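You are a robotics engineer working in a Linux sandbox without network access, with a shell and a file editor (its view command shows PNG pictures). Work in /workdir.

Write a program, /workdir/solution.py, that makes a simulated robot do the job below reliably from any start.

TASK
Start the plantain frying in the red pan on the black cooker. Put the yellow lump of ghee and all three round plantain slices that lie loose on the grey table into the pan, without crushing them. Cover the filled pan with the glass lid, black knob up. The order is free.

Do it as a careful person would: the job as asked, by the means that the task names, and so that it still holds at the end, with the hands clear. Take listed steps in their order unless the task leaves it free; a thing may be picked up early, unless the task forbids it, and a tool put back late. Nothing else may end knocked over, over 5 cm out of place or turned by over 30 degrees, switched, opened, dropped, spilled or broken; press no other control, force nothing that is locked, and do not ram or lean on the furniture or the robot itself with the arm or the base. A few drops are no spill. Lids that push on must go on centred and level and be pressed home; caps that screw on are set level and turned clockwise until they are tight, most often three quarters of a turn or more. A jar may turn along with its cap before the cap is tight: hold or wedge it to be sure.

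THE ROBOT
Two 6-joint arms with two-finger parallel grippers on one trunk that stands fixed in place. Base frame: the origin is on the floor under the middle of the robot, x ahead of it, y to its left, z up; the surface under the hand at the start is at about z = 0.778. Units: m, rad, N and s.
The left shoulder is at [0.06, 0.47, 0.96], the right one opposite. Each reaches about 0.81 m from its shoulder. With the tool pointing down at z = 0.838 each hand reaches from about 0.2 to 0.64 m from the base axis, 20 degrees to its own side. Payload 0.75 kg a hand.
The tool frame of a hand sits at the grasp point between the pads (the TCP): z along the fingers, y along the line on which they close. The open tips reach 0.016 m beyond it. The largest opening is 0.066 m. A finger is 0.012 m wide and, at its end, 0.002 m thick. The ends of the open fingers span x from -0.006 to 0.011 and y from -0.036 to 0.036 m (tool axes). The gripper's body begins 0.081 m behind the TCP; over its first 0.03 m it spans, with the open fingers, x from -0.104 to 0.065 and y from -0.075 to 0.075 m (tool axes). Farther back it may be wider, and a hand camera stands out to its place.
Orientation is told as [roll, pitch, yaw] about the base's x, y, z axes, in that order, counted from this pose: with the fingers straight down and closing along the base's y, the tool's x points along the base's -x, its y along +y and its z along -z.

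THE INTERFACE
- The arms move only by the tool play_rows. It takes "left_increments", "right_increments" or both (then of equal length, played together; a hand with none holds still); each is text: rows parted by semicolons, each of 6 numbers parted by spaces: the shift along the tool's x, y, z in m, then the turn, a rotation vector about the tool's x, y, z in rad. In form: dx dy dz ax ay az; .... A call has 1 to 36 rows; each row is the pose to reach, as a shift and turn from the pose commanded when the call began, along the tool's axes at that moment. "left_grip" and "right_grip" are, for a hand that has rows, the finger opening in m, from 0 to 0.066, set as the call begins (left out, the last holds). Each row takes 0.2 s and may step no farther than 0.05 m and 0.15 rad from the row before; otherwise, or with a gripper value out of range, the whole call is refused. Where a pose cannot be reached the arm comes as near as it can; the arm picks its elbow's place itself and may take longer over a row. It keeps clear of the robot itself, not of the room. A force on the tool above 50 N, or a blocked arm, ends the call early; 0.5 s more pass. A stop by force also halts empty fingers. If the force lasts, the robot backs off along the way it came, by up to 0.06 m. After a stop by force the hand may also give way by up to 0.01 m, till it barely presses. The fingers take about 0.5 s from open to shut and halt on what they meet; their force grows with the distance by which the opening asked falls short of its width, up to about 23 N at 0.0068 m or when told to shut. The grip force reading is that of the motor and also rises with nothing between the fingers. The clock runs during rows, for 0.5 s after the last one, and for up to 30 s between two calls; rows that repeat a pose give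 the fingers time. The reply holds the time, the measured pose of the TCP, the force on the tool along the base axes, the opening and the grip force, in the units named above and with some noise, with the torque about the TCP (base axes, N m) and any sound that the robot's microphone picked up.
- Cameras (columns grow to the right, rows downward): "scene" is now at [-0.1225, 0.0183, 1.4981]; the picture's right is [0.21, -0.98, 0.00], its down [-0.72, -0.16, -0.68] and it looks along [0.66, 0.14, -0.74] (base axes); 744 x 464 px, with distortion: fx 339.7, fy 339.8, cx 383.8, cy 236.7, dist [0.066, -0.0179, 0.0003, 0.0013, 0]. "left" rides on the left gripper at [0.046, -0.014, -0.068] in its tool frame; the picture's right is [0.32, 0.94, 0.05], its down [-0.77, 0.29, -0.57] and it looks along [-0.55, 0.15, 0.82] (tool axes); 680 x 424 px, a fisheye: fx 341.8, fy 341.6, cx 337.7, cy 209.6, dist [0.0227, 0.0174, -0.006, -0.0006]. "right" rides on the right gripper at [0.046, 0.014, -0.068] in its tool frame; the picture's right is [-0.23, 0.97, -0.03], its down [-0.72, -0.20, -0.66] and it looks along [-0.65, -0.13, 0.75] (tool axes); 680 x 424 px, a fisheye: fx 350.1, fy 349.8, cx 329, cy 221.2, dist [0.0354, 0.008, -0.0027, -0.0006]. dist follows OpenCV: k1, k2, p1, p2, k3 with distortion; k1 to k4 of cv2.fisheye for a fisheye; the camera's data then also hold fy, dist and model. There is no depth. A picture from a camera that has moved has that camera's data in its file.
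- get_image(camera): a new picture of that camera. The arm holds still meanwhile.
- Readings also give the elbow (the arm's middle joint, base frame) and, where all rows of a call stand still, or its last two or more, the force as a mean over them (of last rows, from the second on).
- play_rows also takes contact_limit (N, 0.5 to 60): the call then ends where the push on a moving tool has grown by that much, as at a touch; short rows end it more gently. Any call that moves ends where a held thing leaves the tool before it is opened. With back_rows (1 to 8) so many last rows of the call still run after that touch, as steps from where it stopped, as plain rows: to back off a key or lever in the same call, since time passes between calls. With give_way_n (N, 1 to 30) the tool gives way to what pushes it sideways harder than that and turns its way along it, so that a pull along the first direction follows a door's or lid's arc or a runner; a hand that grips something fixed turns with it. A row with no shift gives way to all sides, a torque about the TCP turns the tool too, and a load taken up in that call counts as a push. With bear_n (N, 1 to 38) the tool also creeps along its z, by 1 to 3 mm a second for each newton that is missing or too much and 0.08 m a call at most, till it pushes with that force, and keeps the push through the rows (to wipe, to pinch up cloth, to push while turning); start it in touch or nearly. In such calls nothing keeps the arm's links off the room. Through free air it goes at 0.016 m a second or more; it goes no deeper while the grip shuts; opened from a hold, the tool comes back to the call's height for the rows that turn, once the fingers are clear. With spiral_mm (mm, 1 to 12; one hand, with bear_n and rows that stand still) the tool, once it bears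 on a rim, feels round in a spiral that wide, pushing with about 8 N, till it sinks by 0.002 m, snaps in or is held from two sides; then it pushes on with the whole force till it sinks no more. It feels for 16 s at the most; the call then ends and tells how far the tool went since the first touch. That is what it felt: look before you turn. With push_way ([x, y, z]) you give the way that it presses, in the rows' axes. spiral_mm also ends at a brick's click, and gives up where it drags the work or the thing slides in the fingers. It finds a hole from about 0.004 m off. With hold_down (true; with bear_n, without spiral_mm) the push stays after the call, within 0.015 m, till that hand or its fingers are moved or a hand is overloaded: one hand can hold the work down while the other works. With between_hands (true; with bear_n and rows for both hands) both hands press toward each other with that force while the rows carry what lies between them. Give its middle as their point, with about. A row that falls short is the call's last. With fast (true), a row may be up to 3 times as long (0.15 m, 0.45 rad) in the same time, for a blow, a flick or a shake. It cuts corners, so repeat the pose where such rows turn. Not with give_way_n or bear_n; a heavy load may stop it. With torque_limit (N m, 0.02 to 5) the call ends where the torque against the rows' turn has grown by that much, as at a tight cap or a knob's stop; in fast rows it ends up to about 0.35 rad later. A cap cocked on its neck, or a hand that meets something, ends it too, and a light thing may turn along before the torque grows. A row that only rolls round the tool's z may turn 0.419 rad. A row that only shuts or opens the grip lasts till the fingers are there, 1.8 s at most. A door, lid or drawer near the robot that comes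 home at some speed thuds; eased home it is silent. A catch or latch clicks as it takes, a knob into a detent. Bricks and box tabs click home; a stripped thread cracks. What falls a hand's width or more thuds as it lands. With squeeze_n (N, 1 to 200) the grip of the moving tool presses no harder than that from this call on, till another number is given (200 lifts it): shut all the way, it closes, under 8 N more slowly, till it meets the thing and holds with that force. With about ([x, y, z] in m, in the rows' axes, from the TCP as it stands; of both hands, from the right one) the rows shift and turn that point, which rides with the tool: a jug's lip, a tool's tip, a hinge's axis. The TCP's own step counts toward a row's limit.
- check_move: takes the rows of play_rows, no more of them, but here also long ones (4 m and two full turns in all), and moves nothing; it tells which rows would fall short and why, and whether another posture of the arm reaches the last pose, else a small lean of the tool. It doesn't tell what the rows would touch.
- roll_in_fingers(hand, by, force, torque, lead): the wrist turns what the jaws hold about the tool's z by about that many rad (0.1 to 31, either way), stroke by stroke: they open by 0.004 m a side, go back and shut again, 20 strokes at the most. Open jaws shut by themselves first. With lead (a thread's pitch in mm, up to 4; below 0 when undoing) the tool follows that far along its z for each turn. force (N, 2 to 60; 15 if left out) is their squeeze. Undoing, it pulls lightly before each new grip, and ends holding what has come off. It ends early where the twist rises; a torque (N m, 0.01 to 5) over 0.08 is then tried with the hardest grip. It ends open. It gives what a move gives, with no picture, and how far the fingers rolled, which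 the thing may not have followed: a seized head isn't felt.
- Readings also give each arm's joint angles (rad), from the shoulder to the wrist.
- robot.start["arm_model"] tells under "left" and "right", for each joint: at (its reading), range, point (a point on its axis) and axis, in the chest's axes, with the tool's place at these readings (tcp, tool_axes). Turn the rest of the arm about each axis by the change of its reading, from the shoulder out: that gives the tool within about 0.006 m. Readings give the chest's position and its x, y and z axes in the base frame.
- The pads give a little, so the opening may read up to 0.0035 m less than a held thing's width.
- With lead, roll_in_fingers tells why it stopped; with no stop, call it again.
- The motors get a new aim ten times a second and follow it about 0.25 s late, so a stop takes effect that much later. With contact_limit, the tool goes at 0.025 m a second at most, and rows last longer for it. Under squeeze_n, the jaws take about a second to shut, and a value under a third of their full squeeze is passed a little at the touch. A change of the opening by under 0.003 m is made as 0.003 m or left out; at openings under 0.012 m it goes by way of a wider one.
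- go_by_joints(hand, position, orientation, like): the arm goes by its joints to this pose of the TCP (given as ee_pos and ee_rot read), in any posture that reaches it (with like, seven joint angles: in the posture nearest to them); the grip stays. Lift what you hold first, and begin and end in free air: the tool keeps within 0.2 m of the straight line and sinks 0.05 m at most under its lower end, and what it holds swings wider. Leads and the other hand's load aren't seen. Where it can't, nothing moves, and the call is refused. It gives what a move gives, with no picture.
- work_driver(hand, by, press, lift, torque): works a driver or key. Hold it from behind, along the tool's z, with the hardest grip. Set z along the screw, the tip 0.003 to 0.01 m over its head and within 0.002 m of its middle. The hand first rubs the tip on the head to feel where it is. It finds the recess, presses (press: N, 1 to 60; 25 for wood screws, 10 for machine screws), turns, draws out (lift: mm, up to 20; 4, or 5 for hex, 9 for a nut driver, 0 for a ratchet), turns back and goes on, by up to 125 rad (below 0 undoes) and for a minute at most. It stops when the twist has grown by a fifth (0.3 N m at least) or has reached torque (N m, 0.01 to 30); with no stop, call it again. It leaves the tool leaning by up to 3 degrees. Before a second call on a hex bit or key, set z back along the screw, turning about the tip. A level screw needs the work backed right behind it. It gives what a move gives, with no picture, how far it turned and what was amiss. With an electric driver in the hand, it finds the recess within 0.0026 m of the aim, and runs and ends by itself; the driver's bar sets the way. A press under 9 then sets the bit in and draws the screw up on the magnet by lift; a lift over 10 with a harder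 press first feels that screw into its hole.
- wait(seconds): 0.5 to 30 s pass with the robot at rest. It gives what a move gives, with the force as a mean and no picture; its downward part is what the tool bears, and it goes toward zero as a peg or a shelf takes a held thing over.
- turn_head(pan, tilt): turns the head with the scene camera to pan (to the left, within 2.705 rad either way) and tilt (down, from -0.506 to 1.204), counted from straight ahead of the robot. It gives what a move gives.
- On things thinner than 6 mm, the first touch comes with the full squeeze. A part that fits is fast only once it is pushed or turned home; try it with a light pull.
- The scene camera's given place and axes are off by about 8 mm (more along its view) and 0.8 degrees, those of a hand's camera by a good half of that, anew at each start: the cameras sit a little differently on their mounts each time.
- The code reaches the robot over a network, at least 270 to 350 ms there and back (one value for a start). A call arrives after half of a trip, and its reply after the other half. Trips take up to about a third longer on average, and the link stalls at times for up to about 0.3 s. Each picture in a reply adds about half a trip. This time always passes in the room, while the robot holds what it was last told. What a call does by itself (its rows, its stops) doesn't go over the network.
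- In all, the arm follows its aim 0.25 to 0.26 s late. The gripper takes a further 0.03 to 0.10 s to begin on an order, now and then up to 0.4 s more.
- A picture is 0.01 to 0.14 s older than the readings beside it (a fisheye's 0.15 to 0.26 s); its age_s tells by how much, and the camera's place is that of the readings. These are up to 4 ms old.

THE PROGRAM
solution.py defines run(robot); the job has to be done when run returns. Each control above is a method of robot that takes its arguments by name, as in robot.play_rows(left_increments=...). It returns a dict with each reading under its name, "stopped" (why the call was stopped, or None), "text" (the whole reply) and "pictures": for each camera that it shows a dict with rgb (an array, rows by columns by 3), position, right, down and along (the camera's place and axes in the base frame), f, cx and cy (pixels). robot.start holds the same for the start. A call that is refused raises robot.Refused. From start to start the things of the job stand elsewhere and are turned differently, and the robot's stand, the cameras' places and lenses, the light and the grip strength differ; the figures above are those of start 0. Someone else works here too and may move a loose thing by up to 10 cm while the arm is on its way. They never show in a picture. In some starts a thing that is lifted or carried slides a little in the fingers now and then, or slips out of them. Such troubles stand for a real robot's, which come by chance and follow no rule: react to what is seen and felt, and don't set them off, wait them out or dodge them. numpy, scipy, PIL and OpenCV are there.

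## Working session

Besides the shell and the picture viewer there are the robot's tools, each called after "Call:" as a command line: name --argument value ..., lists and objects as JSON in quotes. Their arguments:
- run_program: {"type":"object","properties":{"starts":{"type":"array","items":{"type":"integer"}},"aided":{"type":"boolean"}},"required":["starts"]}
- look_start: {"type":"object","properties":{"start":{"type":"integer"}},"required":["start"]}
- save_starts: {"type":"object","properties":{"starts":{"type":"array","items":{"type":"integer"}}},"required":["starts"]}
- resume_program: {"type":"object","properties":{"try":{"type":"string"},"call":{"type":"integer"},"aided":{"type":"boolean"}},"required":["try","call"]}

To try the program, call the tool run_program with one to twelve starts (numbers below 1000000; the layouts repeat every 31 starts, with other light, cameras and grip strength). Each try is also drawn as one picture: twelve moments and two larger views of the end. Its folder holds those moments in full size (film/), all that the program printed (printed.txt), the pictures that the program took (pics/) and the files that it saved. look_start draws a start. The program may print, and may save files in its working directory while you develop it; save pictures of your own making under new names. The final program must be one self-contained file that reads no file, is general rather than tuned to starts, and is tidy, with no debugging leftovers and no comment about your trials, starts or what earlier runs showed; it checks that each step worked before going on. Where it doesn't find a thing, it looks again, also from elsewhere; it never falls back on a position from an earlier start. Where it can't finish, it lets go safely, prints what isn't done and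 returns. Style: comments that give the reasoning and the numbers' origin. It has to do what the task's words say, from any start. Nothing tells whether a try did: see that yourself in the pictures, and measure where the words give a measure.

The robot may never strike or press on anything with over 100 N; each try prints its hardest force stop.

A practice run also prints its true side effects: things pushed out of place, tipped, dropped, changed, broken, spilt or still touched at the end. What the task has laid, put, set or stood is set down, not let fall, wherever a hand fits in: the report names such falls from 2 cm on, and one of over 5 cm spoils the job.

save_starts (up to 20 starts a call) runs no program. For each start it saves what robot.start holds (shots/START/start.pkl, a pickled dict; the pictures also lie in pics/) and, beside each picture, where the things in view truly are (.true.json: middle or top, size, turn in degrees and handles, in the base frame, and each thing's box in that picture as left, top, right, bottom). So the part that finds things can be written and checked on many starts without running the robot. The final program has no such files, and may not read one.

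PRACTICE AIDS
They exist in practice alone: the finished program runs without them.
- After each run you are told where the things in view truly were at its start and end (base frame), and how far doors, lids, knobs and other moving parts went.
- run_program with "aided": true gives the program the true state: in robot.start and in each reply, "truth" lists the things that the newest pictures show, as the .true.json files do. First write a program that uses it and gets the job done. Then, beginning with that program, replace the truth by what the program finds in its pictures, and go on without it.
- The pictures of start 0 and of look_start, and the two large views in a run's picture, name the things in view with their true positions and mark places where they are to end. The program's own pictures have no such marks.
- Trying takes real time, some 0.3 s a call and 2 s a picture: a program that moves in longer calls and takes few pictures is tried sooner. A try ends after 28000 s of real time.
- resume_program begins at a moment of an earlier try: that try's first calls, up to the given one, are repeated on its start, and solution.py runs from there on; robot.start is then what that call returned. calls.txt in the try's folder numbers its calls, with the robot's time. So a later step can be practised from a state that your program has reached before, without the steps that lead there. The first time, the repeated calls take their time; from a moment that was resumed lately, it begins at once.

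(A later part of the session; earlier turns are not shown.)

```bash
cd /workdir && cat src/30_map.py src/40_arm.py
```

```text
# ---------------------------------------------------------------- the map

class Touch:
    """The moment at which a hand's fingertips rest on the table; the map takes it like a view."""

    def __init__(self, hand, reading):
        self.camera = hand
        self.tool = self.told = read_pose(reading, hand)
        self.opening = reading[hand + "_gripper_width"]


class Map:
    """Least-squares estimate of the things' places and of the cameras' and arms' errors."""

    PIXEL = 0.003       # the angle of one pixel, taken as the error of a sighting

    def __init__(self, arms):
        self.arms = arms
        self.value, self.prior = {}, {}
        self.sightings = {}                 # view: [(kind, landmark, rays)]
        self.latest = {}                    # hand: its newest view in the map
        # A camera's error is a turn and a shift, of the sizes that the robot's data state.
        self.add("scene", np.zeros(6), [0.012] * 3 + [0.008, 0.008, 0.012])
        for hand in arms:
            self.add((hand, "mount"), np.zeros(6), [0.008] * 3 + [0.005] * 3)
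            # An arm's error is an offset of each joint, largest in the wrist, and a sag.
            self.add((hand, "arm"), np.zeros(9), [0.02] * 3 + [0.045] * 3 + [0.003, 0.003, 0.006])
        self.add("table", [TABLE_Z], [0.04])

    def add(self, name, value, spread):
        self.value[name] = np.array(value, float)
        self.prior[name] = np.array(value, float), np.array(spread, float)

    def landmark(self, place, height, height_spread, extra=0.0, extra_spread=1.0):
        """A new landmark: x, y, its height over the table and a radius or a direction."""
        name = len(self.value)
        self.add(name, [place[0], place[1], height, extra], [0.1, 0.1, height_spread, extra_spread])
        return name

    @property
    def table(self):
        return self.value["table"][0]

    def where(self, landmark):
        return self.value[landmark][:3] + self.table * UP

    def extra(self, landmark):
        return self.value[landmark][3]

    def arm_error(self, hand, twists, view=None):
        """Turn and shift from the read pose of the TCP to its true pose."""
        offsets = self.value[hand, "arm"]
        error = twists @ (offsets[:6] + self.value.get(view, 0.0))
        return turn(error[:3]), error[3:] + offsets[6:]

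    def place(self, view):
        """Put a view's camera where the map now holds it to have been."""
        origin, axes = view.told
        if view.camera == "scene":
            error = self.value["scene"]
            view.origin, view.axes = origin + axes @ error[3:], axes @ turn(error[:3])
            return
        position, tool = view.tool
        if not hasattr(view, "twists"):
            view.twists = self.arms[view.camera].twists(position, tool)
        twist, shift = self.arm_error(view.camera, view.twists, view)
        mount = self.value[view.camera, "mount"]
        view.true_tool = position + shift, twist @ tool
        view.origin = position + shift + twist @ (origin - position + tool @ mount[3:])
        view.axes = twist @ axes @ turn(mount[:3])

    def note(self, view, kind, landmark, rays):
        if view not in self.sightings and view.camera != "scene":
            # The joints' play makes each posture's error a little different.
            self.add(view, np.zeros(6), [0.0015] * 3 + [0.008, 0.006, 0.008])
            self.latest[view.camera] = view
        self.sightings.setdefault(view, []).append((kind, landmark, rays))

    def misfits(self, view):
        """For each sighting of a view, how far it is from the map, in standard errors."""
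        self.place(view)
        misfits = []
        for kind, landmark, rays in self.sightings[view]:
            if kind == "point":
                misfit = (view.rays_to(self.where(landmark)) - rays) / self.PIXEL
                misfit /= np.hypot(1, 0.001 / self.PIXEL    # a lump's middle is vague by 1 mm
                                   / np.linalg.norm(self.where(landmark) - view.origin))
            elif kind == "width":
                distance = np.linalg.norm(self.where(landmark) - view.origin)
                misfit = np.array([self.extra(landmark) / distance - rays]) / (2 * self.PIXEL)
            elif kind in ("tips", "touch"):
                position, tool = view.true_tool
                ends = np.array([finger_outline(side, view.opening)[:4] for side in (1, -1)])
                ends = position + ends @ tool.T
                misfit = ((view.rays_to(ends[:, 0]) - rays).ravel() / self.PIXEL if kind == "tips"
                          else np.array([ends[..., 2].min() - self.table]) / 0.0007)
            else:
                middle, extra = self.where(landmark), self.extra(landmark)
                places = view.on_level(rays, middle[2])
                if kind == "ring":
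                    off = np.linalg.norm(places - middle, axis=1) - extra
                else:
                    off = (places - middle) @ heading(extra - (kind == "right edge") * np.pi / 2)
                # Neighbouring places on a curve err alike; ten of them count as one.
                misfit = off / np.linalg.norm(places - view.origin, axis=1) / self.PIXEL / 10 ** 0.5
            misfits.append(misfit)
        return misfits

    def solve(self, tolerances=(20, 6, 3)):
        """Gauss-Newton steps that give less and less weight to sightings that don't fit."""
        ends = np.cumsum([len(value) for value in self.value.values()])
        slots = {name: np.arange(end - len(value), end)
                 for (name, value), end in zip(self.value.items(), ends)}
        mean, spread = (np.concatenate([prior[i] for prior in self.prior.values()]) for i in (0, 1))
        for tolerance in tolerances:
            normal = np.diag(spread ** -2.0)
            gradient = (np.concatenate(list(self.value.values())) - mean) / spread ** 2
            for view, sightings in self.sightings.items():
                names = ["scene"] if view.camera == "scene" else [
                    (view.camera, "arm"), (view.camera, "mount"), view]
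                names += dict.fromkeys(["table"] + [s[1] for s in sightings if s[1] is not None])
                misfits = self.misfits(view)
                weight = np.concatenate([np.full(len(m), 1 / (1 + m @ m / tolerance ** 2))
                                         for m in misfits])
                misfit, slopes = np.concatenate(misfits), []
                for name in names:
                    for i in range(len(self.value[name])):
                        self.value[name][i] += 1e-5
                        slopes.append((np.concatenate(self.misfits(view)) - misfit) / 1e-5)
                        self.value[name][i] -= 1e-5
                slopes, used = np.array(slopes), np.concatenate([slots[name] for name in names])
                normal[np.ix_(used, used)] += slopes * weight @ slopes.T
                gradient[used] += slopes * weight @ misfit
            step = np.linalg.solve(normal, gradient)
            for name, slot in slots.items():
                self.value[name] -= step[slot]
        for view in self.sightings:
            self.place(view)


# ---------------------------------------------------------------- the arms

class Arm:
    """One arm's geometry and moves. Targets are true places of the point between the fingertips.

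    The shoulder's friction makes a rising hand trail its command by up to 4 cm, a sinking one
    by a few millimetres. So every exact place is approached from above, and lifts are generous.
    """

    def __init__(self, job, hand):
        self.job, self.hand = job, hand
        start = job.reading
        model = start["arm_model"][hand]
        shoulder, elbow, wrist = (np.array(model["point"][i]) for i in (1, 3, 5))
        self.shoulder = shoulder + start["chest position"]
        self.upper, self.fore = np.linalg.norm(elbow - shoulder), np.linalg.norm(wrist - elbow)
        self.wrist = np.array(model["tool_axes"]) @ (wrist - model["tcp"])
        self.least_rise = (np.arcsin((elbow - shoulder)[2] / self.upper)
                           - (model["range"][1][1] - model["at"][1]))
        self.command = read_pose(start, hand)
        self.frictions = []                     # the bearing after each move of a sinking shoulder
        camera, (position, axes) = start["pictures"][hand], self.command
        self.lens = (camera["position"] - position) @ axes
        along, down = (np.array(camera[way]) @ axes for way in ("along", "down"))
        self.camera_body = self.lens - 0.01 * along
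        # The camera's freest line of sight is midway between the fingers, just above their tips.
        self.sight = unit(unit(TIP - self.lens) - 0.12 * down)
        self.rest = None                        # the pose in which what it holds was last supported

    # Geometry; position and axes are the TCP's and may be stacks of them.

    def azimuth(self, place):
        return np.arctan2(place[1] - self.shoulder[1], place[0] - self.shoulder[0])

    def posture(self, position, axes):
        """Elbow, wrist, and by how much the wrist could go farther out."""
        wrist = position + axes @ self.wrist
        span = wrist - self.shoulder
        out, length = unit(span * [1, 1, 0]), np.linalg.norm(span, axis=-1, keepdims=True)
        slope = np.arcsin(span[..., 2:] / length)

        def elbow_at(rise):
            return self.shoulder + self.upper * (np.cos(rise) * out + np.sin(rise) * UP)

        cosine = (self.upper ** 2 + length ** 2 - self.fore ** 2) / (2 * self.upper * length)
        # Reach ends at the shoulder's stop, or with the elbow 0.24 rad short of straight.
        farthest = elbow_at(np.maximum(self.least_rise, slope + 0.12))
        return (elbow_at(slope + np.arccos(np.clip(cosine, -1, 1))), wrist,
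                self.fore - np.linalg.norm(wrist - farthest, axis=-1))

    def reaches(self, position, axes, spare=0.001):
        """In reach, and with the wrist bent down: a straight one can't turn the hand sideways."""
        elbow, wrist, left = self.posture(position, axes)
        under = unit(np.cross(np.cross(UP, wrist - self.shoulder), wrist - elbow))
        return (left > spare) & ((under * axes[..., 2]).sum(-1) > 0.2)

    def bend(self, position, axes):
        """The elbow's angle. Under about 1 rad, the hand bobs by millimetres at every order."""
        length = np.linalg.norm(position + axes @ self.wrist - self.shoulder, axis=-1)
        return 2 * np.arccos(np.minimum(length / (self.upper + self.fore), 1))

    def twists(self, position, axes):
        """Turn and shift of the TCP for one radian of each joint, as columns."""
        elbow, wrist, _ = self.posture(position, axes)
        side, forearm = unit(np.cross(UP, wrist - self.shoulder)), unit(wrist - elbow)
        lines = [(UP, self.shoulder), (side, self.shoulder), (side, elbow), (forearm, wrist),
                 (unit(np.cross(forearm, axes[:, 2])), wrist), (axes[:, 2], wrist)]
        return np.array([[*axis, *np.cross(axis, position - point)] for axis, point in lines]).T

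    def body(self, opening):
        """The hand's outline as balls (x, y, z, radius) in tool axes."""
        points = [*finger_outline(1, opening), *finger_outline(-1, opening)]
        points += itertools.product((-0.021, 0.021), np.linspace(-0.075, 0.075, 11),
                                    (-0.081, -0.1))                                     # rail
        points += itertools.product((-0.104, -0.06), (-0.022, 0.022), (-0.085, -0.12))  # bracket
        balls = [(*point, 0.0) for point in points] + [(*self.camera_body, 0.013)]
        return np.array(balls + [(-0.008, 0.0, z, 0.03) for z in (-0.12, -0.16, -0.2)])

    # Readings.

    def error(self, position, axes):
        world = self.job.map
        return world.arm_error(self.hand, self.twists(position, axes), world.latest.get(self.hand))

    def wrist_error(self):
        position, axes = read_pose(self.job.reading, self.hand)
        twist, shift = self.error(position, axes)
        return shift + (twist - np.eye(3)) @ axes @ self.wrist

    def pose(self):
        """True place of the point between the fingertips, and the tool's true axes."""
        position, axes = read_pose(self.job.reading, self.hand)
        twist, shift = self.error(position, axes)
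        return position + shift + twist @ axes @ TIP, twist @ axes

    @property
    def tip(self):
        return self.pose()[0]

    @property
    def opening(self):
        return self.job.reading[self.hand + "_gripper_width"]

    @property
    def bearing(self):
        """The moment in N m that holds the shoulder up besides its motor: friction and touch.
        Unlike the force reading itself, it is free of the elbow's friction."""
        position, axes = read_pose(self.job.reading, self.hand)
        lever = position + axes @ self.wrist - self.shoulder
        return np.cross(lever, self.job.reading[self.hand + "_force"]) @ unit(np.cross(lever, UP))

    def touches(self):
        """Friction at rest is a quarter more than in motion; 0.9 N m is three times the noise."""
        return self.bearing > 1.25 * np.percentile(self.frictions or [2.5], 75) + 0.9

    # Moves.

    def call(self, rows, **options):
        text = ";".join(" ".join(f"{number:.5f}" for number in row) for row in rows)
        before = self.job.reading[self.hand + "_joint angles"][1]
        self.job.reading = self.job.robot.play_rows(**{self.hand + "_increments": text}, **options)
        position, axes = read_pose(self.job.reading, self.hand)
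        trace('%.1f'%self.job.reading['clock'],self.hand[0],len(rows),'cmd',self.command[0],'err',np.round(1000*(position-self.command[0]),1),np.round(np.degrees(turn_vector(axes@self.command[1].T)),1),'b %.1f'%self.bearing,'w',self.opening,self.job.reading[self.hand+'_grasp_force'],'q',self.job.reading[self.hand+'_joint angles'],self.job.reading['stopped']) #dbg
        astray = (np.linalg.norm(position - self.command[0]) > 0.08
                  or np.linalg.norm(turn_vector(axes.T @ self.command[1])) > 0.22)
        if self.job.reading["stopped"] or astray:
            self.command = position, axes       # the next rows count from where it halted
            reason = self.job.reading["stopped"] or "it fell short"
            kind = Trouble if "held thing" in reason else Bump
            raise kind(f"the {self.hand} arm halted: {reason}")
        if self.job.reading[self.hand + "_joint angles"][1] > before + 0.012:
            self.frictions.append(self.bearing)

    def play(self, position, axes, pace):
        """Go straight to a commanded pose of the TCP, easing in and out; pace 1 is the fastest."""
        while True:
            start, frame = self.command
            whole = np.concatenate([(position - start) @ frame, turn_vector(frame.T @ axes)])
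            # Easing makes the longest row pi / 2 times the mean; rows allow 0.05 m and 0.15 rad.
            rows = max(np.linalg.norm(whole[:3]) / 0.03, np.linalg.norm(whole[3:]) / 0.09) / pace
            share = min(1.0, 35 / max(rows, 1))
            whole *= share
            self.command = start + frame @ whole[:3], frame @ turn(whole[3:])
            ease = 0.5 - 0.5 * np.cos(np.linspace(0, np.pi, int(rows * share) + 2)[1:])
            self.call(ease[:, None] * whole)
            if share == 1.0:
                return

    def resync(self):
        """Rows count from the last command, which drifts where one falls short; this sets it anew."""
        position, axes = self.command
        with contextlib.suppress(self.job.robot.Refused):
            self.job.reading = self.job.robot.go_by_joints(
                hand=self.hand, position=position.tolist(),
                orientation=Rotation.from_matrix(axes @ DOWN).as_euler("xyz").tolist(),
                like=[float(angle) for angle in self.job.reading[self.hand + "_joint angles"]])

    def move(self, tip, axes, pace=1.0):
        """Bring the fingertips to a place; the hand leans more or less where reach demands it."""
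        side = unit(np.cross(tip - self.shoulder, UP))
        for lean in sorted(np.arange(-50, 100) * 0.01, key=abs):
            true_axes = turn(lean * side) @ axes
            position = tip - true_axes @ TIP
            twist, shift = self.error(position, true_axes)
            if self.reaches(position - shift, twist.T @ true_axes):
                return self.play(position - shift, twist.T @ true_axes, pace)
        raise Trouble(f"{np.round(tip, 2)} is out of the {self.hand} arm's reach")

    def nudge(self, shift, pace=0.5):
        """Shift the fingertips a little by waist, shoulder and wrist. The elbow stays, since
        a nearly straight arm would turn each of its millimetres into several in height."""
        position, axes = self.command
        goal = position + axes @ TIP + shift
        for _ in range(4):
            tip, wrist = position + axes @ TIP, position + axes @ self.wrist
            side = unit(np.cross(UP, wrist - self.shoulder))
            lines = [(side, wrist), (side, self.shoulder), (UP, self.shoulder)]
            effect = np.column_stack([np.cross(axis, tip - point) for axis, point in lines])
            for (axis, point), angle in zip(lines, np.linalg.solve(effect, goal - tip)):
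                swing = turn(axis * angle)
                position, axes = point + swing @ (position - point), swing @ axes
        self.play(position, axes, pace)

    def swing_up(self, height, pace=0.5):
        """Raise the command by the shoulder alone, which always stays within reach."""
        position, axes = self.command
        side = unit(np.cross(position + axes @ self.wrist - self.shoulder, UP))
        swing = turn(side * height / apart(position, self.shoulder))
        self.play(self.shoulder + swing @ (position - self.shoulder), swing @ axes, pace)

    def descend(self, goal, beyond=0.0):
        """Sink onto a place in ever shorter steps, each making good the sideways error, and on
        by up to beyond. Ends at a touch, and tells whether there was one."""
        for _ in range(25):
            gap = goal - self.tip
            if gap[2] > beyond - 0.0015:
                return False
            # The arm gives about 1 mm for each newton, so a last step of 3 mm touches lightly.
            sideways = np.clip(flat(gap), -0.012, 0.012) * (gap[2] < -0.003)
            self.nudge(sideways + min(0.6 * gap[2], -0.003) * UP)
            if self.touches():
                return True
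        raise Trouble(f"the {self.hand} hand doesn't come down")

    def grip(self, opening, squeeze):
        self.call(np.zeros((1, 6)), squeeze_n=squeeze,
                  **{self.hand + "_grip": float(np.clip(opening, 0, OPEN))})
```

```bash
cd /workdir && cat src/45_kitchen.py
```

```text
# ---------------------------------------------------------------- what is where

class Food:
    """A piece of food outside the pan."""

    def __init__(self, landmark, blob):
        self.landmark, self.support = landmark, blob.support
        self.shape = blob                   # the sighting from most nearly above
        self.yellows = []                   # its colour in each picture of the hand's camera
        self.last = None                    # the view and the ray of the newest sighting
        self.grasp = self.seat = None       # the tool's axes as it was taken; its place in them


class Kitchen(Map):
    """The map, with the things of the job as its landmarks."""

    # The pan's cross-section, as shares of its radius and depth: floor, wall, rim and handle.
    PAN_PROFILE = np.array([(0.0, 0.06), (0.62, 0.06), (0.85, 0.3), (1.0, 1.0), (1.25, 1.42),
                            (1.39, 1.42)])

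    def __init__(self, arms):
        super().__init__(arms)
        self.pan = self.cooker = self.knob = None       # the cooker's is its far right corner
        self.rims = None                    # where the head and the right hand saw the bare rim
        self.open_views = {hand: [] for hand in arms}   # taken with the fingers wide open
        self.tips = {hand: {1: [], -1: []} for hand in arms}
        self.food = []
        self.filling = []                   # places of the food in the pan, from its centre
        self.berth = 0.0                    # the cooker counts as so much larger once it was bumped

    def level(self, support):
        top = self.where(self.cooker)[2]
        return {"table": self.table, "cooker": top, "pan": top + 0.004}[support]

    def spot(self, food):
        """A piece's place, on the line of its newest sighting in case it was moved a little."""
        view, ray = food.last
        sight = view.axes @ ray
        return view.origin + sight * (sight @ (self.where(food.landmark) - view.origin))

    def beside_cooker(self, points):
        """Horizontal distance from the cooker. Its corners are rounded by 15 mm, and its far
        side lies 3 mm beyond the edge that the pictures show."""
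        ahead, left = (heading(self.extra(self.cooker) + angle) for angle in (0, np.pi / 2))
        local = (points - self.where(self.cooker) - 0.003 * ahead) @ np.column_stack([-ahead, left])
        beyond = np.maximum(abs(local - COOKER_SIZE / 2) - COOKER_SIZE / 2 + 0.015, 0)
        return np.maximum(np.linalg.norm(beyond, axis=-1) - 0.015, 0)

    def surface(self, view, ray):
        """What a piece of food on this ray lies on, and that surface's level."""
        rim = self.where(self.pan)
        if apart(view.on_level(ray, rim[2]), rim) < self.extra(self.pan):
            support = "pan"
        elif self.beside_cooker(view.on_level(ray, self.level("cooker"))) == 0:
            support = "cooker"
        else:
            support = "table"
        return support, self.level(support)

    def clearance(self, points, but=None):
        """Distance of points from cooker, pan and food, each taken as solid down to the table,
        so that a hand which is clear stays clear on its way straight up."""
        def distance(sideways, top):
            return np.hypot(np.maximum(sideways, 0), np.maximum(points[..., 2] - top, 0))

        def radius(centre):
            return np.linalg.norm((points - centre)[..., :2], axis=-1)

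        rim, top = self.where(self.pan), self.level("cooker")
        least, out = distance(self.beside_cooker(points) - self.berth, top), radius(rim)
        shares = np.linspace(*self.PAN_PROFILE[[1, -1], 0], 15)[1:]
        if but and but.support == "cooker":     # there the hand has to feel for the handles instead
            least, shares = np.inf, shares[shares < 1.1]
        for share in shares:
            height = top + (rim[2] - top) * np.interp(share, *self.PAN_PROFILE.T)
            least = np.minimum(least, distance(abs(out - share * self.extra(self.pan)), height))
        lumps = [self.where(food.landmark) for food in self.food if food is not but]
        for lump in lumps + [rim + offset for offset in self.filling]:
            least = np.minimum(least, distance(radius(lump) - FOOD_RADIUS, lump[2] + FOOD_MIDDLE))
        return least

    # Sightings.

    def note_fingertips(self, view):
        """The open fingers' tips, seen by the hand's own camera, show how that camera sits.
        The room passes behind them, so only they stay dark in all pictures so far."""
        views, tips = self.open_views[view.camera], self.tips[view.camera]
        if view.opening < OPEN - 0.002 or all(len(found) >= 3 for found in tips.values()):
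            return
        views.append(view)
        brightest = np.max([cv2.GaussianBlur(each.grey, (0, 0), 0.7) for each in views], axis=0)
        for side, found in tips.items():
            tip = find_fingertip(view, brightest, side)
            found += [] if tip is None else [tip]
        if all(tips.values()):
            self.sightings.get(views[0], []).clear()        # one sighting holds the median of all
            self.note(views[0], "tips", None,
                      view.rays([np.median(found, axis=0) for found in tips.values()]))
            self.solve((200, 20))
            self.place(view)
        print('tips',view.camera,{s:np.array(t).tolist() for s,t in tips.items()},self.value[view.camera,"mount"]*1000) #dbg

    def rim_in(self, view, span):
        """Places on the pan's rim, sought within span of where it was; None if it isn't seen."""
        if self.pan is None:
            guess, radius = np.array([0.47, 0.0, self.table + COOKER_HEIGHT + PAN_DEPTH]), PAN_RADIUS
        else:
            guess, radius = self.where(self.pan), self.extra(self.pan)
        ring = search_ring(view, guess, radius * np.linspace(0.9, 1.1, 11), span)
        places = trace_ring(view, *ring, 0.01)
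        print('  rim',view.camera,len(places),*( [fit_circle(places)[0]-guess,'%.4f'%fit_circle(places)[1]] if len(places)>5 else [])) #dbg
        return places if len(places) > 0.3 * len(ANGLES) else None

    def note_pan(self, view, doubt):
        """Enter the rim. If it is farther off than the camera can err, the pan has been moved."""
        places = self.rim_in(view, 0.25 if self.pan is None else 0.13)
        if places is None:
            return False
        centre = fit_circle(places)[0]
        if self.pan is None:
            self.pan = self.landmark(centre, COOKER_HEIGHT + PAN_DEPTH, 0.004, PAN_RADIUS, 0.004)
        elif apart(centre, self.where(self.pan)) > doubt:
            print('  PAN MOVED') #dbg
            height, radius = self.value[self.pan][2:]
            self.pan = self.landmark(centre, height, 0.001, radius, 0.001)
        self.note(view, "ring", self.pan, view.rays_to(places))
        return True

    def find_cooker(self, view):
        """Trace the right and the far edge of the black top that the pan stands on."""
        middle = flat(self.where(self.pan)) + (self.table + COOKER_HEIGHT) * UP
        ahead, left = heading(0.0), heading(np.pi / 2)
        right = trace_edge(view, middle - 0.16 * (ahead + left), ahead, -left, 0.32, 0.12, 0.35)
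        if len(right) < 20:
            return False
        yaw = np.arctan(np.polyfit(right[:, 0], right[:, 1], 1)[0])
        ahead, left = heading(yaw), heading(yaw + np.pi / 2)
        start = middle + 0.16 * ahead + (right.mean(axis=0) - middle) @ left * left
        far = trace_edge(view, start, left, ahead, COOKER_SIZE[1], 0.1, 0.04)
        if len(far) < 10:
            return False
        corner = start + (far.mean(axis=0) - start) @ ahead * ahead
        self.cooker = self.landmark(corner, COOKER_HEIGHT, 0.002, yaw, 0.1)
        return True

    def note_cooker(self, view, doubt):
        corner, yaw = self.where(self.cooker), self.extra(self.cooker)
        ahead, left = heading(yaw), heading(yaw + np.pi / 2)
        for kind, along, outward, length in (("far edge", left, ahead, COOKER_SIZE[1]),
                                             ("right edge", -ahead, -left, COOKER_SIZE[0])):
            # From outside, the cooker's side shows, and the outline is its foot instead.
            if (view.origin - corner) @ outward < -0.01:
                places = trace_edge(view, corner, along, outward, length, doubt + 0.01, 0.15)
                if len(places) >= 10:
                    self.note(view, kind, self.cooker, view.rays_to(places))

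    def note_food(self, view, doubt, discover=True):
        """Enter the loose food that a view shows whole; gives the blob of each piece seen."""
        blobs = [blob for blob in find_food(view, self.surface)
                 if blob.whole and blob.support != "pan"]
        seen = {}
        if blobs and self.food:
            places = np.array([self.where(food.landmark) for food in self.food])
            sights = unit(places - view.origin)[:, None]
            gaps = np.array([blob.centre for blob in blobs]) - places[:, None]
            gaps -= sights * (gaps * sights).sum(axis=2, keepdims=True)     # square to the sight
            # The camera's error shifts all pieces alike, by no more than doubt.
            shifts = [np.zeros(3)] + [gap for gap in gaps.reshape(-1, 3) if gap @ gap < doubt ** 2]
            shift = min(shifts, key=lambda s: 0.2 * np.linalg.norm(s) + np.minimum(
                np.linalg.norm(gaps - s, axis=2).min(axis=1), 0.015).sum())
            for food, misses in zip(self.food, np.linalg.norm(gaps - shift, axis=2)):
                if misses.min() < 0.012 and blobs[misses.argmin()] not in seen.values():
                    seen[food] = blobs[misses.argmin()]
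            print('  food shift',shift*1000,'matched',len(seen),'of',len(self.food)) #dbg
        for blob in blobs:
            if discover and blob.is_lump() and blob not in seen.values():
                landmark = self.landmark(blob.centre, blob.centre[2] - self.table, 0.002)
                self.food.append(Food(landmark, blob))
                seen[self.food[-1]] = blob
                print('  new food',view.camera,blob.support,blob.centre,'%.0f/%.0f y%.2f'%(blob.short*1e3,blob.long*1e3,blob.yellow)) #dbg
        for food, blob in seen.items():
            self.note(view, "point", food.landmark, blob.ray)
            food.last = view, blob.ray
            if view.camera != "scene":
                if not food.yellows or blob.steepness > food.shape.steepness:
                    food.shape = blob
                food.yellows.append(blob.yellow)
        return seen

    def note_filling(self, view):
        """Count the pieces in the pan as discs that fit into its yellow; foam is too fine."""
        rim, step = self.where(self.pan), 0.001
        grid = level_grid(flat(rim) + (self.level("pan") + FOOD_MIDDLE) * UP, 0.11, step)
        yellow = view.sample(yellowness(view), grid) > 0.085
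        yellow &= np.linalg.norm((grid - rim)[..., :2], axis=2) < 0.105
        self.filling = []
        while True:
            depth = ndimage.distance_transform_edt(yellow) * step
            if depth.max() < 0.4 * FOOD_RADIUS:
                print('  filling',np.array(self.filling)[...,:2].round(3).tolist()) #dbg
                return
            middle = grid.reshape(-1, 3)[depth.argmax()]
            self.filling.append(middle - rim)
            yellow &= np.linalg.norm(grid - middle, axis=2) > 1.2 * FOOD_RADIUS

    def note_knob(self, view, guess, doubt):
        """Enter the lid's knob; if it is farther off than the camera can err, it has been moved."""
        knobs = find_knobs(view, flat(guess) + (self.table + KNOB_HEIGHT) * UP, 0.18)
        print('  knobs',view.camera,[((k-guess).round(4),round(w,4)) for k,w in knobs]) #dbg
        if not knobs:
            return False
        knob, width = min(knobs, key=lambda found: apart(found[0], guess))
        ray, distance = view.rays_to(knob), np.linalg.norm(knob - view.origin)
        if (self.knob is None
                or np.linalg.norm(view.rays_to(self.where(self.knob)) - ray) * distance > doubt):
            self.knob = self.landmark(knob, KNOB_HEIGHT, 0.003, KNOB_WIDTH, 0.001)
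        self.note(view, "point", self.knob, ray)
        self.note(view, "width", self.knob, width / distance)
        self.solve()
        return True

    def cord_side(self, view):
        """The way from the knob to where the black cord lies on the lid's band; 0 if it doesn't."""
        band = flat(self.where(self.knob)) + (self.table + 0.015) * UP
        darkest = view.sample(view.grey, circle(band, LID_RADIUS + np.arange(-7, 15) * 0.002))
        pull = np.maximum(0.55 - darkest.min(axis=1), 0) @ circle(np.zeros(3), [1.0])[:, 0]
        print('  cord',pull) #dbg
        return unit(pull) if np.linalg.norm(pull) > 1 else np.zeros(3)      # 1: some 2 cm of cord

    def lid_offset(self, views, rise=0.0):
        """How far the lid's band is from its seat, by two lines of sight; rise is a first guess.
        The cameras have seen the bare rim from the same places, so their errors drop out."""
        seat, offset = self.where(self.pan) + LID_RISE * UP, rise * UP
        for span in (0.05, 0.01):
            normal, pull = np.zeros((3, 3)), np.zeros(3)
            for view, rim in zip(views, self.rims):
                seen = find_band(view, rim + LID_RISE * UP + offset, span) - rim - LID_RISE * UP
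                sight = unit(seat + seen - view.origin)
                across = np.eye(3) - np.outer(sight, sight)
                normal, pull = normal + across, pull + across @ seen
            offset = np.linalg.solve(normal, pull)
        print('  lid ring',offset);lidtruth() #dbg
        return offset
```

```bash
cd /workdir && sed -n 1,330p src/50_job.py
```

```text
# ---------------------------------------------------------------- the job

class Job:
    OVER = 0.04         # the last approach comes straight down from this height

    def __init__(self, robot):
        self.robot, self.reading = robot, robot.start
        self.left, self.right = Arm(self, "left"), Arm(self, "right")
        self.map = Kitchen({"left": self.left, "right": self.right})
        for hand in ("left", "right"):
            self.view_of(hand, robot.start)
        self.ghee_yellow = 0.55             # deeper yellow is ghee; set anew once all are seen
        self.held = None                    # the food in the right hand
        self.patience = 20                  # each survey and each mishap with the food uses some up
        self.laid = self.lost = 0           # pieces seen to arrive in the pan, and slipped away

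    # Looking.

    def view_of(self, camera, reply):
        view = View(camera, reply["pictures"][camera], self.reading)
        self.map.place(view)
        if camera != "scene":
            self.map.note_fingertips(view)
            view.mask_fingers()
        return view

    def look(self, camera):
        return self.view_of(camera, self.robot.get_image(camera=camera))

    def look_twice(self):
        return self.look("scene"), self.look("right")

    def look_at(self, arm, target, distance, swing=0.0, lean=0.0):
        """Picture a target just clear of the fingertips, with the hand at a safe height."""
        sight = unit(np.array([-0.36, 0.0, 1.0]))
        for turned, more in itertools.product((swing, 0.0), np.arange(0.0, 1.2, 0.03)):
            axes = attitude(arm.azimuth(target) + turned, lean + more)
            for farther in np.arange(0.0, 0.3, 0.01):
                tip = target - axes @ (arm.lens + (distance + farther) * sight - TIP)
                if tip[2] > self.high(arm) - 0.03:
                    break
            if arm.reaches(tip - axes @ TIP, axes, 0.015):
                self.travel(arm, tip, axes)
                return self.look(arm.hand)
        raise Trouble(f"the {arm.hand} hand can't be pointed at {np.round(target, 2)}")

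    def close_looks(self, arm, target, axes):
        """Pictures of a thing from just short of the pose in which it is to be taken, where the
        arm errs alike, then from farther off. Beyond a lean of 0.65 rad, things hide each other."""
        for nearest, wanted in ((0.16, min(np.arcsin(-axes[2, 0]), 0.65)), (0.23, 0.3)):
            lean, distance = combinations(np.arange(0.0, 1.0, 0.025), np.arange(nearest, 0.3, 0.01))
            poses = attitude(np.arctan2(-axes[0, 1], axes[1, 1]), lean)
            tips = target + poses @ (TIP - arm.lens) - distance[:, None] * (poses @ arm.sight)
            costs = 8 * abs(lean - wanted) + 30 * distance
            best = self.easiest(arm, tips, poses, costs, OPEN, self.map.table)
            print('  close look lean %.2f distance %.2f'%(lean[best],distance[best])) #dbg
            self.travel(arm, tips[best], poses[best])
            yield self.look(arm.hand)

    # Moving about.

    def high(self, arm):
        """The height for travel: 4 cm over the pan's handles, even for a hand that trails its
        command by 4 cm. The left hand allows for the lid, be it in the hand or on the pan."""
        handles = self.map.table + COOKER_HEIGHT + PAN_DEPTH * Kitchen.PAN_PROFILE[-1, 1]
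        return handles + 0.08 + (arm is self.left) * (KNOB_HEIGHT - 0.02)

    def rise(self, arm, pace=1.0):
        """Straight up to that height; the first part by the shoulder, at any reach."""
        if arm.tip[2] < self.high(arm) - 0.07:
            arm.swing_up(0.09, min(pace, 0.5))
        tip, axes = arm.pose()
        if tip[2] < self.high(arm) - 0.045:
            arm.move(flat(tip) + self.high(arm) * UP, axes, pace)

    def travel(self, arm, tip, axes, pace=1.0):
        """Up, across over everything, and down."""
        self.rise(arm, pace)
        if tip[2] < self.high(arm):
            arm.move(flat(tip) + self.high(arm) * UP, axes, pace)
        arm.move(tip, axes, pace)

    def park(self, arm):
        """High in front of its own shoulder, where the hand hides nothing from the head."""
        self.rise(arm)
        arm.move(arm.shoulder * [1, 0.94, 1] + [0.25, 0, 0.24], attitude(0.0, 0.1))
        arm.resync()

    def back_off(self):
        """The cooker's corner can hook into a finger's lattice. So after a bump beside it the
        hand leaves sideways before it rises, and keeps farther off from then on."""
        world, arm = self.map, self.right
        if arm.tip[2] < world.level("cooker") and world.beside_cooker(arm.tip) < 0.1:
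            world.berth += 0.003
            arm.nudge(0.012 * heading(arm.azimuth(arm.tip) - np.pi / 2))

    def let_go(self, arm):
        """Open the fingers; what they still hold is first put back where it last rested."""
        if arm.rest and arm.opening > 0.02:
            tip, axes = arm.rest
            if apart(arm.tip, tip) > 0.1:
                self.travel(arm, tip + self.OVER * UP, axes, 0.6)
            elif np.linalg.norm(arm.tip - tip) > 0.015:
                arm.move(tip + self.OVER * UP, axes, 0.3)
            arm.descend(tip)
        arm.rest = None
        arm.grip(OPEN, 200)

    def easiest(self, arm, tips, axes, costs, opening, floor, but=None, needed=0.0):
        """Index of the pose that best trades its cost against room round the hand."""
        positions = tips - axes @ TIP
        usable = np.flatnonzero(arm.reaches(positions - arm.wrist_error(), axes, 0.002))
        if not len(usable):
            raise Trouble(f"{np.round(tips[0], 2)} is out of the {arm.hand} arm's reach")
        costs = costs + 1.2 * np.maximum(1.05 - arm.bend(positions, axes), 0)
        balls = arm.body(opening)
        fingers = balls[:, 2] > -0.05
        best, least = None, np.inf
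        for batch in np.array_split(usable[costs[usable].argsort()], len(usable) // 400 + 1):
            if costs[batch[0]] > least:
                break
            points = positions[batch, None] + balls[:, :3] @ axes[batch].transpose(0, 2, 1)
            # 2 cm is ample. The fingers' place and the hand's height are known better than the
            # rest, so their room counts more; and the fingers may go right down.
            beside = (self.map.clearance(points, but) - balls[:, 3]) * (1 + 0.5 * fingers)
            above = 2 * (points[..., 2] - floor - balls[:, 3]) + fingers
            rooms = np.minimum(beside, above).min(axis=1)
            shares = np.clip(rooms / 0.02, 1e-6, 1)
            totals = np.where(rooms > needed, costs[batch] + 3 * (1 - shares) ** 2 / shares ** 0.5,
                              np.inf)
            if totals.min() < least:
                best, least = batch[totals.argmin()], totals.min()
                room=beside[totals.argmin()].min(),above[totals.argmin()].min() #dbg
        if best is None:
            raise Trouble(f"the {arm.hand} hand has no room at {np.round(tips[0], 2)}")
        print('  easiest cost %.2f room %.4f %.4f'%(least,*room)) #dbg
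        return best

    # The survey.

    def survey_cooker(self):
        for arm in (self.left, self.right):
            self.park(arm)
            self.look(arm.hand)
        for pan, tilt in ((0.0, 0.8), (-0.25, 0.7), (0.25, 0.9)):
            self.reading = self.robot.turn_head(pan=pan, tilt=tilt)
            view = self.look("scene")
            if self.map.note_pan(view, 0.03) and self.map.find_cooker(view):
                break
        else:
            view = self.look_at(self.right, np.array([0.47, 0.0, self.map.table]), 0.4)
            if not (self.map.note_pan(view, 0.05) and self.map.find_cooker(view)):
                raise Trouble("the pan and the cooker were not found")
        self.map.note_cooker(view, 0.01)
        self.map.solve()

    def look_into_pan(self):
        """Map the pan and its filling. Ghee that still clings to a finger goes in first."""
        world, arm = self.map, self.right
        arm.grip(OPEN, 200)
        for dips in range(4):
            view = self.look_at(arm, world.where(world.pan) - 0.02 * UP, 0.27)
            if not find_clinging(view):
                break
            self.melt_off(find_clinging(view))
        else:
            raise Trouble("food clings to a finger")
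        self.laid += dips > 0
        world.note_pan(view, 0.05)
        world.solve()
        world.place(view)
        world.note_cooker(view, 0.015)
        world.solve()
        world.note_filling(view)

    def missing(self):
        """How many pieces are not in the pan; one that slipped away may have fallen into it."""
        inside = np.clip(len(self.map.filling), self.laid, self.laid + self.lost)
        return max(PIECES - int(inside), 0)

    def survey_food(self):
        """Map the food that is not in the pan; a piece counts once the hand has seen it twice."""
        world, arm = self.map, self.right
        world.food = []
        self.look_into_pan()
        self.park(arm)
        view = self.look("scene")
        world.note_pan(view, 0.006)
        world.note_food(view, 0.0)
        world.solve()
        wanted = self.missing()
        # What the head doesn't see lies behind the cooker or the pan, so the hand looks there.
        corner = flat(world.where(world.cooker)) + world.table * UP
        places = [corner + [x, y, 0] for x, y in ((0.07, 0.02), (0.07, 0.16), (-0.1, -0.03))]
        tried, found = [], []
        while len(found) < wanted and places:
            target = places.pop(0)
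            for swing, lean in ((0.0, 0.0), (0.8, 0.3)):
                view = self.look_at(arm, target, 0.3, swing, lean)
                world.note_food(view, 0.04)
                world.solve()
                world.place(view)
                world.note_cooker(view, 0.01)
                world.solve()
            near = [food for food in world.food
                    if apart(world.where(food.landmark), arm.shoulder) < 0.9]
            found = [food for food in near if len(food.yellows) > 1]
            for food in [food for food in near if food not in found + tried][:len(tried) < 4]:
                tried.append(food)
                places.insert(0, world.where(food.landmark))
        world.food = sorted(found, key=lambda food: apart(world.where(food.landmark), corner))[:wanted]
        self.lost = min(self.lost, PIECES - self.laid - len(world.food))
        if len(world.food) == PIECES:
            self.ghee_yellow = np.mean(sorted(np.median(food.yellows) for food in world.food)[-2:])
        report(self,'survey') #dbg

    # The food.

    def is_ghee(self, food):
        return np.median(food.yellows) > self.ghee_yellow

    def plan_reach(self, food, height, shorts, asides, cost):
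        """Tool axes, and the fingertips' offset from the point under the food. Where reach or
        room is scarce, the tips may stay short of the food's middle or beside it."""
        arm, centre = self.right, self.map.where(food.landmark)
        floor = self.map.level(food.support)
        swings = np.arange(-0.9, 1.3, 0.045)
        widths = np.ptp(attitude(arm.azimuth(centre) + swings, 0)[..., 1] @ food.shape.outline.T, 1)
        i, lean, short, aside = combinations(range(len(swings)), np.arange(0.0, 1.0, 0.025),
                                             shorts, asides)
        axes = attitude(arm.azimuth(centre) + swings[i], lean)
        across = axes[:, :, 1]
        # The tips' lower corners are to rest on the surface. Leaning fingers cross the food's
        # middle height behind their tips, so these go that much ahead.
        offsets = ((0.008 * np.sin(lean) - 0.002 - short)[:, None] * np.cross(across, UP)
                   + aside[:, None] * across + (height + TIP_HALF_WIDTH * np.sin(lean))[:, None] * UP)
        costs = lean + 0.7 * abs(swings[i]) + cost(short, aside, widths[i])
        best = self.easiest(arm, flat(centre) + floor * UP + offsets, axes, costs, OPEN, floor,
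                            but=food, needed=0.009)
        print('  plan swing %.2f lean %.2f short %.3f aside %.3f width %.3f'%(swings[i[best]],lean[best],short[best],aside[best],widths[i[best]])) #dbg
        return axes[best], offsets[best]

    def plan_grasp(self, food):
        def cost(short, aside, width):
            spare = (OPEN - width) / 2 - abs(aside)
            return ((short / 0.006) ** 2 + abs(aside) / 0.015 + 2 * np.maximum(1 - spare / 0.01, 0) ** 2
                    + self.is_ghee(food) * (width - width.min()) / 0.007)   # across its narrow way

        # The tips' leading corners pass the food's middle as long as they are under 7 mm short.
        return self.plan_reach(food, 0.0, np.arange(5) * 0.002, np.arange(-2, 3) * 0.0035, cost)

    def plan_drag(self, food):
        """One open finger is to come down on the food; near its edge, a slice would slip away."""
        if food.support == "cooker":
            raise Trouble("a piece of food lies too near the pan")
        return self.plan_reach(food, 0.01, np.arange(11) * 0.002, [-OPEN / 2, OPEN / 2],
                               lambda short, aside, width: (8 * short / food.shape.long) ** 2)

    def sees_in_hand(self, food):
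        """Whether the hand's camera sees yellow all over the food's place between the fingers."""
        view = self.look("right")
        position, axes = view.true_tool
        spots = position + (food.seat + level_grid(np.zeros(3), 0.009, 0.003)) @ axes.T
        seen = view.sees(spots)
        share = (view.sample(yellowness(view), spots)[seen] > 0.085).sum() / max(seen.sum(), 1)
        print('  holds: share %.2f opening %.4f'%(share,self.right.opening)) #dbg
        return share > 0.5

    def aim(self, food, offset):
        return flat(self.map.spot(food)) + self.map.level(food.support) * UP + offset

    def hover(self, food, axes, offset):
        """See that a piece is still there and go over it; gives its width between the fingers."""
        world, arm = self.map, self.right
        for view in self.close_looks(arm, world.spot(food), axes):
            blob = world.note_food(view, 0.02, discover=False).get(food)
            if blob:
                break
        else:
            raise Trouble("a piece of food is no longer where it was")
        world.solve()
        report(self,'hover') #dbg
        # Measured square to the line of sight, the piece's thickness doesn't add to its width.
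        sight, rays = world.spot(food) - view.origin, blob.outline - view.origin
        width = np.ptp(rays @ axes[:, 1] / (rays @ sight)) * (sight @ sight)
        print('  width %.4f ghee %s'%(width,self.is_ghee(food))) #dbg
        height = self.OVER + PAN_DEPTH * (food.support == "cooker")
        arm.move(self.aim(food, offset) + height * UP, axes, 0.5)
        return width

    def feel_for_table(self, food, offset):
        """The ghee is a low dome that only tips right at the table can hold. So they feel for
        the table, which also corrects the map; if that moves the aim, they come down anew."""
        world, arm = self.map, self.right
        for again in range(3):
            if again:
                arm.swing_up(0.055)
            aim = self.aim(food, offset)
            if not arm.descend(aim, 0.015):
                raise Trouble("the fingertips don't find the table")
            # Pictures give the table's height within 1 cm, an earlier touch within 3 mm.
            felt = any(isinstance(view, Touch) for view in world.sightings)
            if (arm.tip - aim)[2] > (0.007 if felt else 0.014):
                raise Bump("something stops the hand above the table")
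            print('  touch at',arm.tip-aim,'b %.1f'%arm.bearing) #dbg
            world.note(Touch("right", self.reading), "touch", None, None)
            world.solve()
            if apart(arm.tip, self.aim(food, offset)) < 0.004:
                break
        # Tips that press on the table don't slide. This is half of the shoulder's friction,
        # which takes the load off them but doesn't lift them yet.
        arm.swing_up(0.02)
        print('  eased',arm.tip-self.aim(food, offset),'b %.1f'%arm.bearing) #dbg

    def pick(self, food, axes, offset):
        world, arm = self.map, self.right
        width = self.hover(food, axes, offset)
        if food.support == "cooker":            # in short steps, and not right down onto its keys
            for height in np.arange(0.093, 0.0, -0.01):
                if arm.descend(self.aim(food, offset) + height * UP) and height > 0.01:
                    raise Bump("something stops the hand above the cooker")
        else:
            self.feel_for_table(food, offset)
        tip, food.grasp = arm.pose()
        food.seat = TIP + (world.spot(food) - tip) @ food.grasp * [1, 0, 1]
        if not self.sees_in_hand(food):
            raise Trouble("a piece of food is not between the fingers")
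        self.held, arm.rest = food, arm.pose()
        world.food.remove(food)
        # The ghee yields even to the lightest force, and a slice does so in time. So the opening
```

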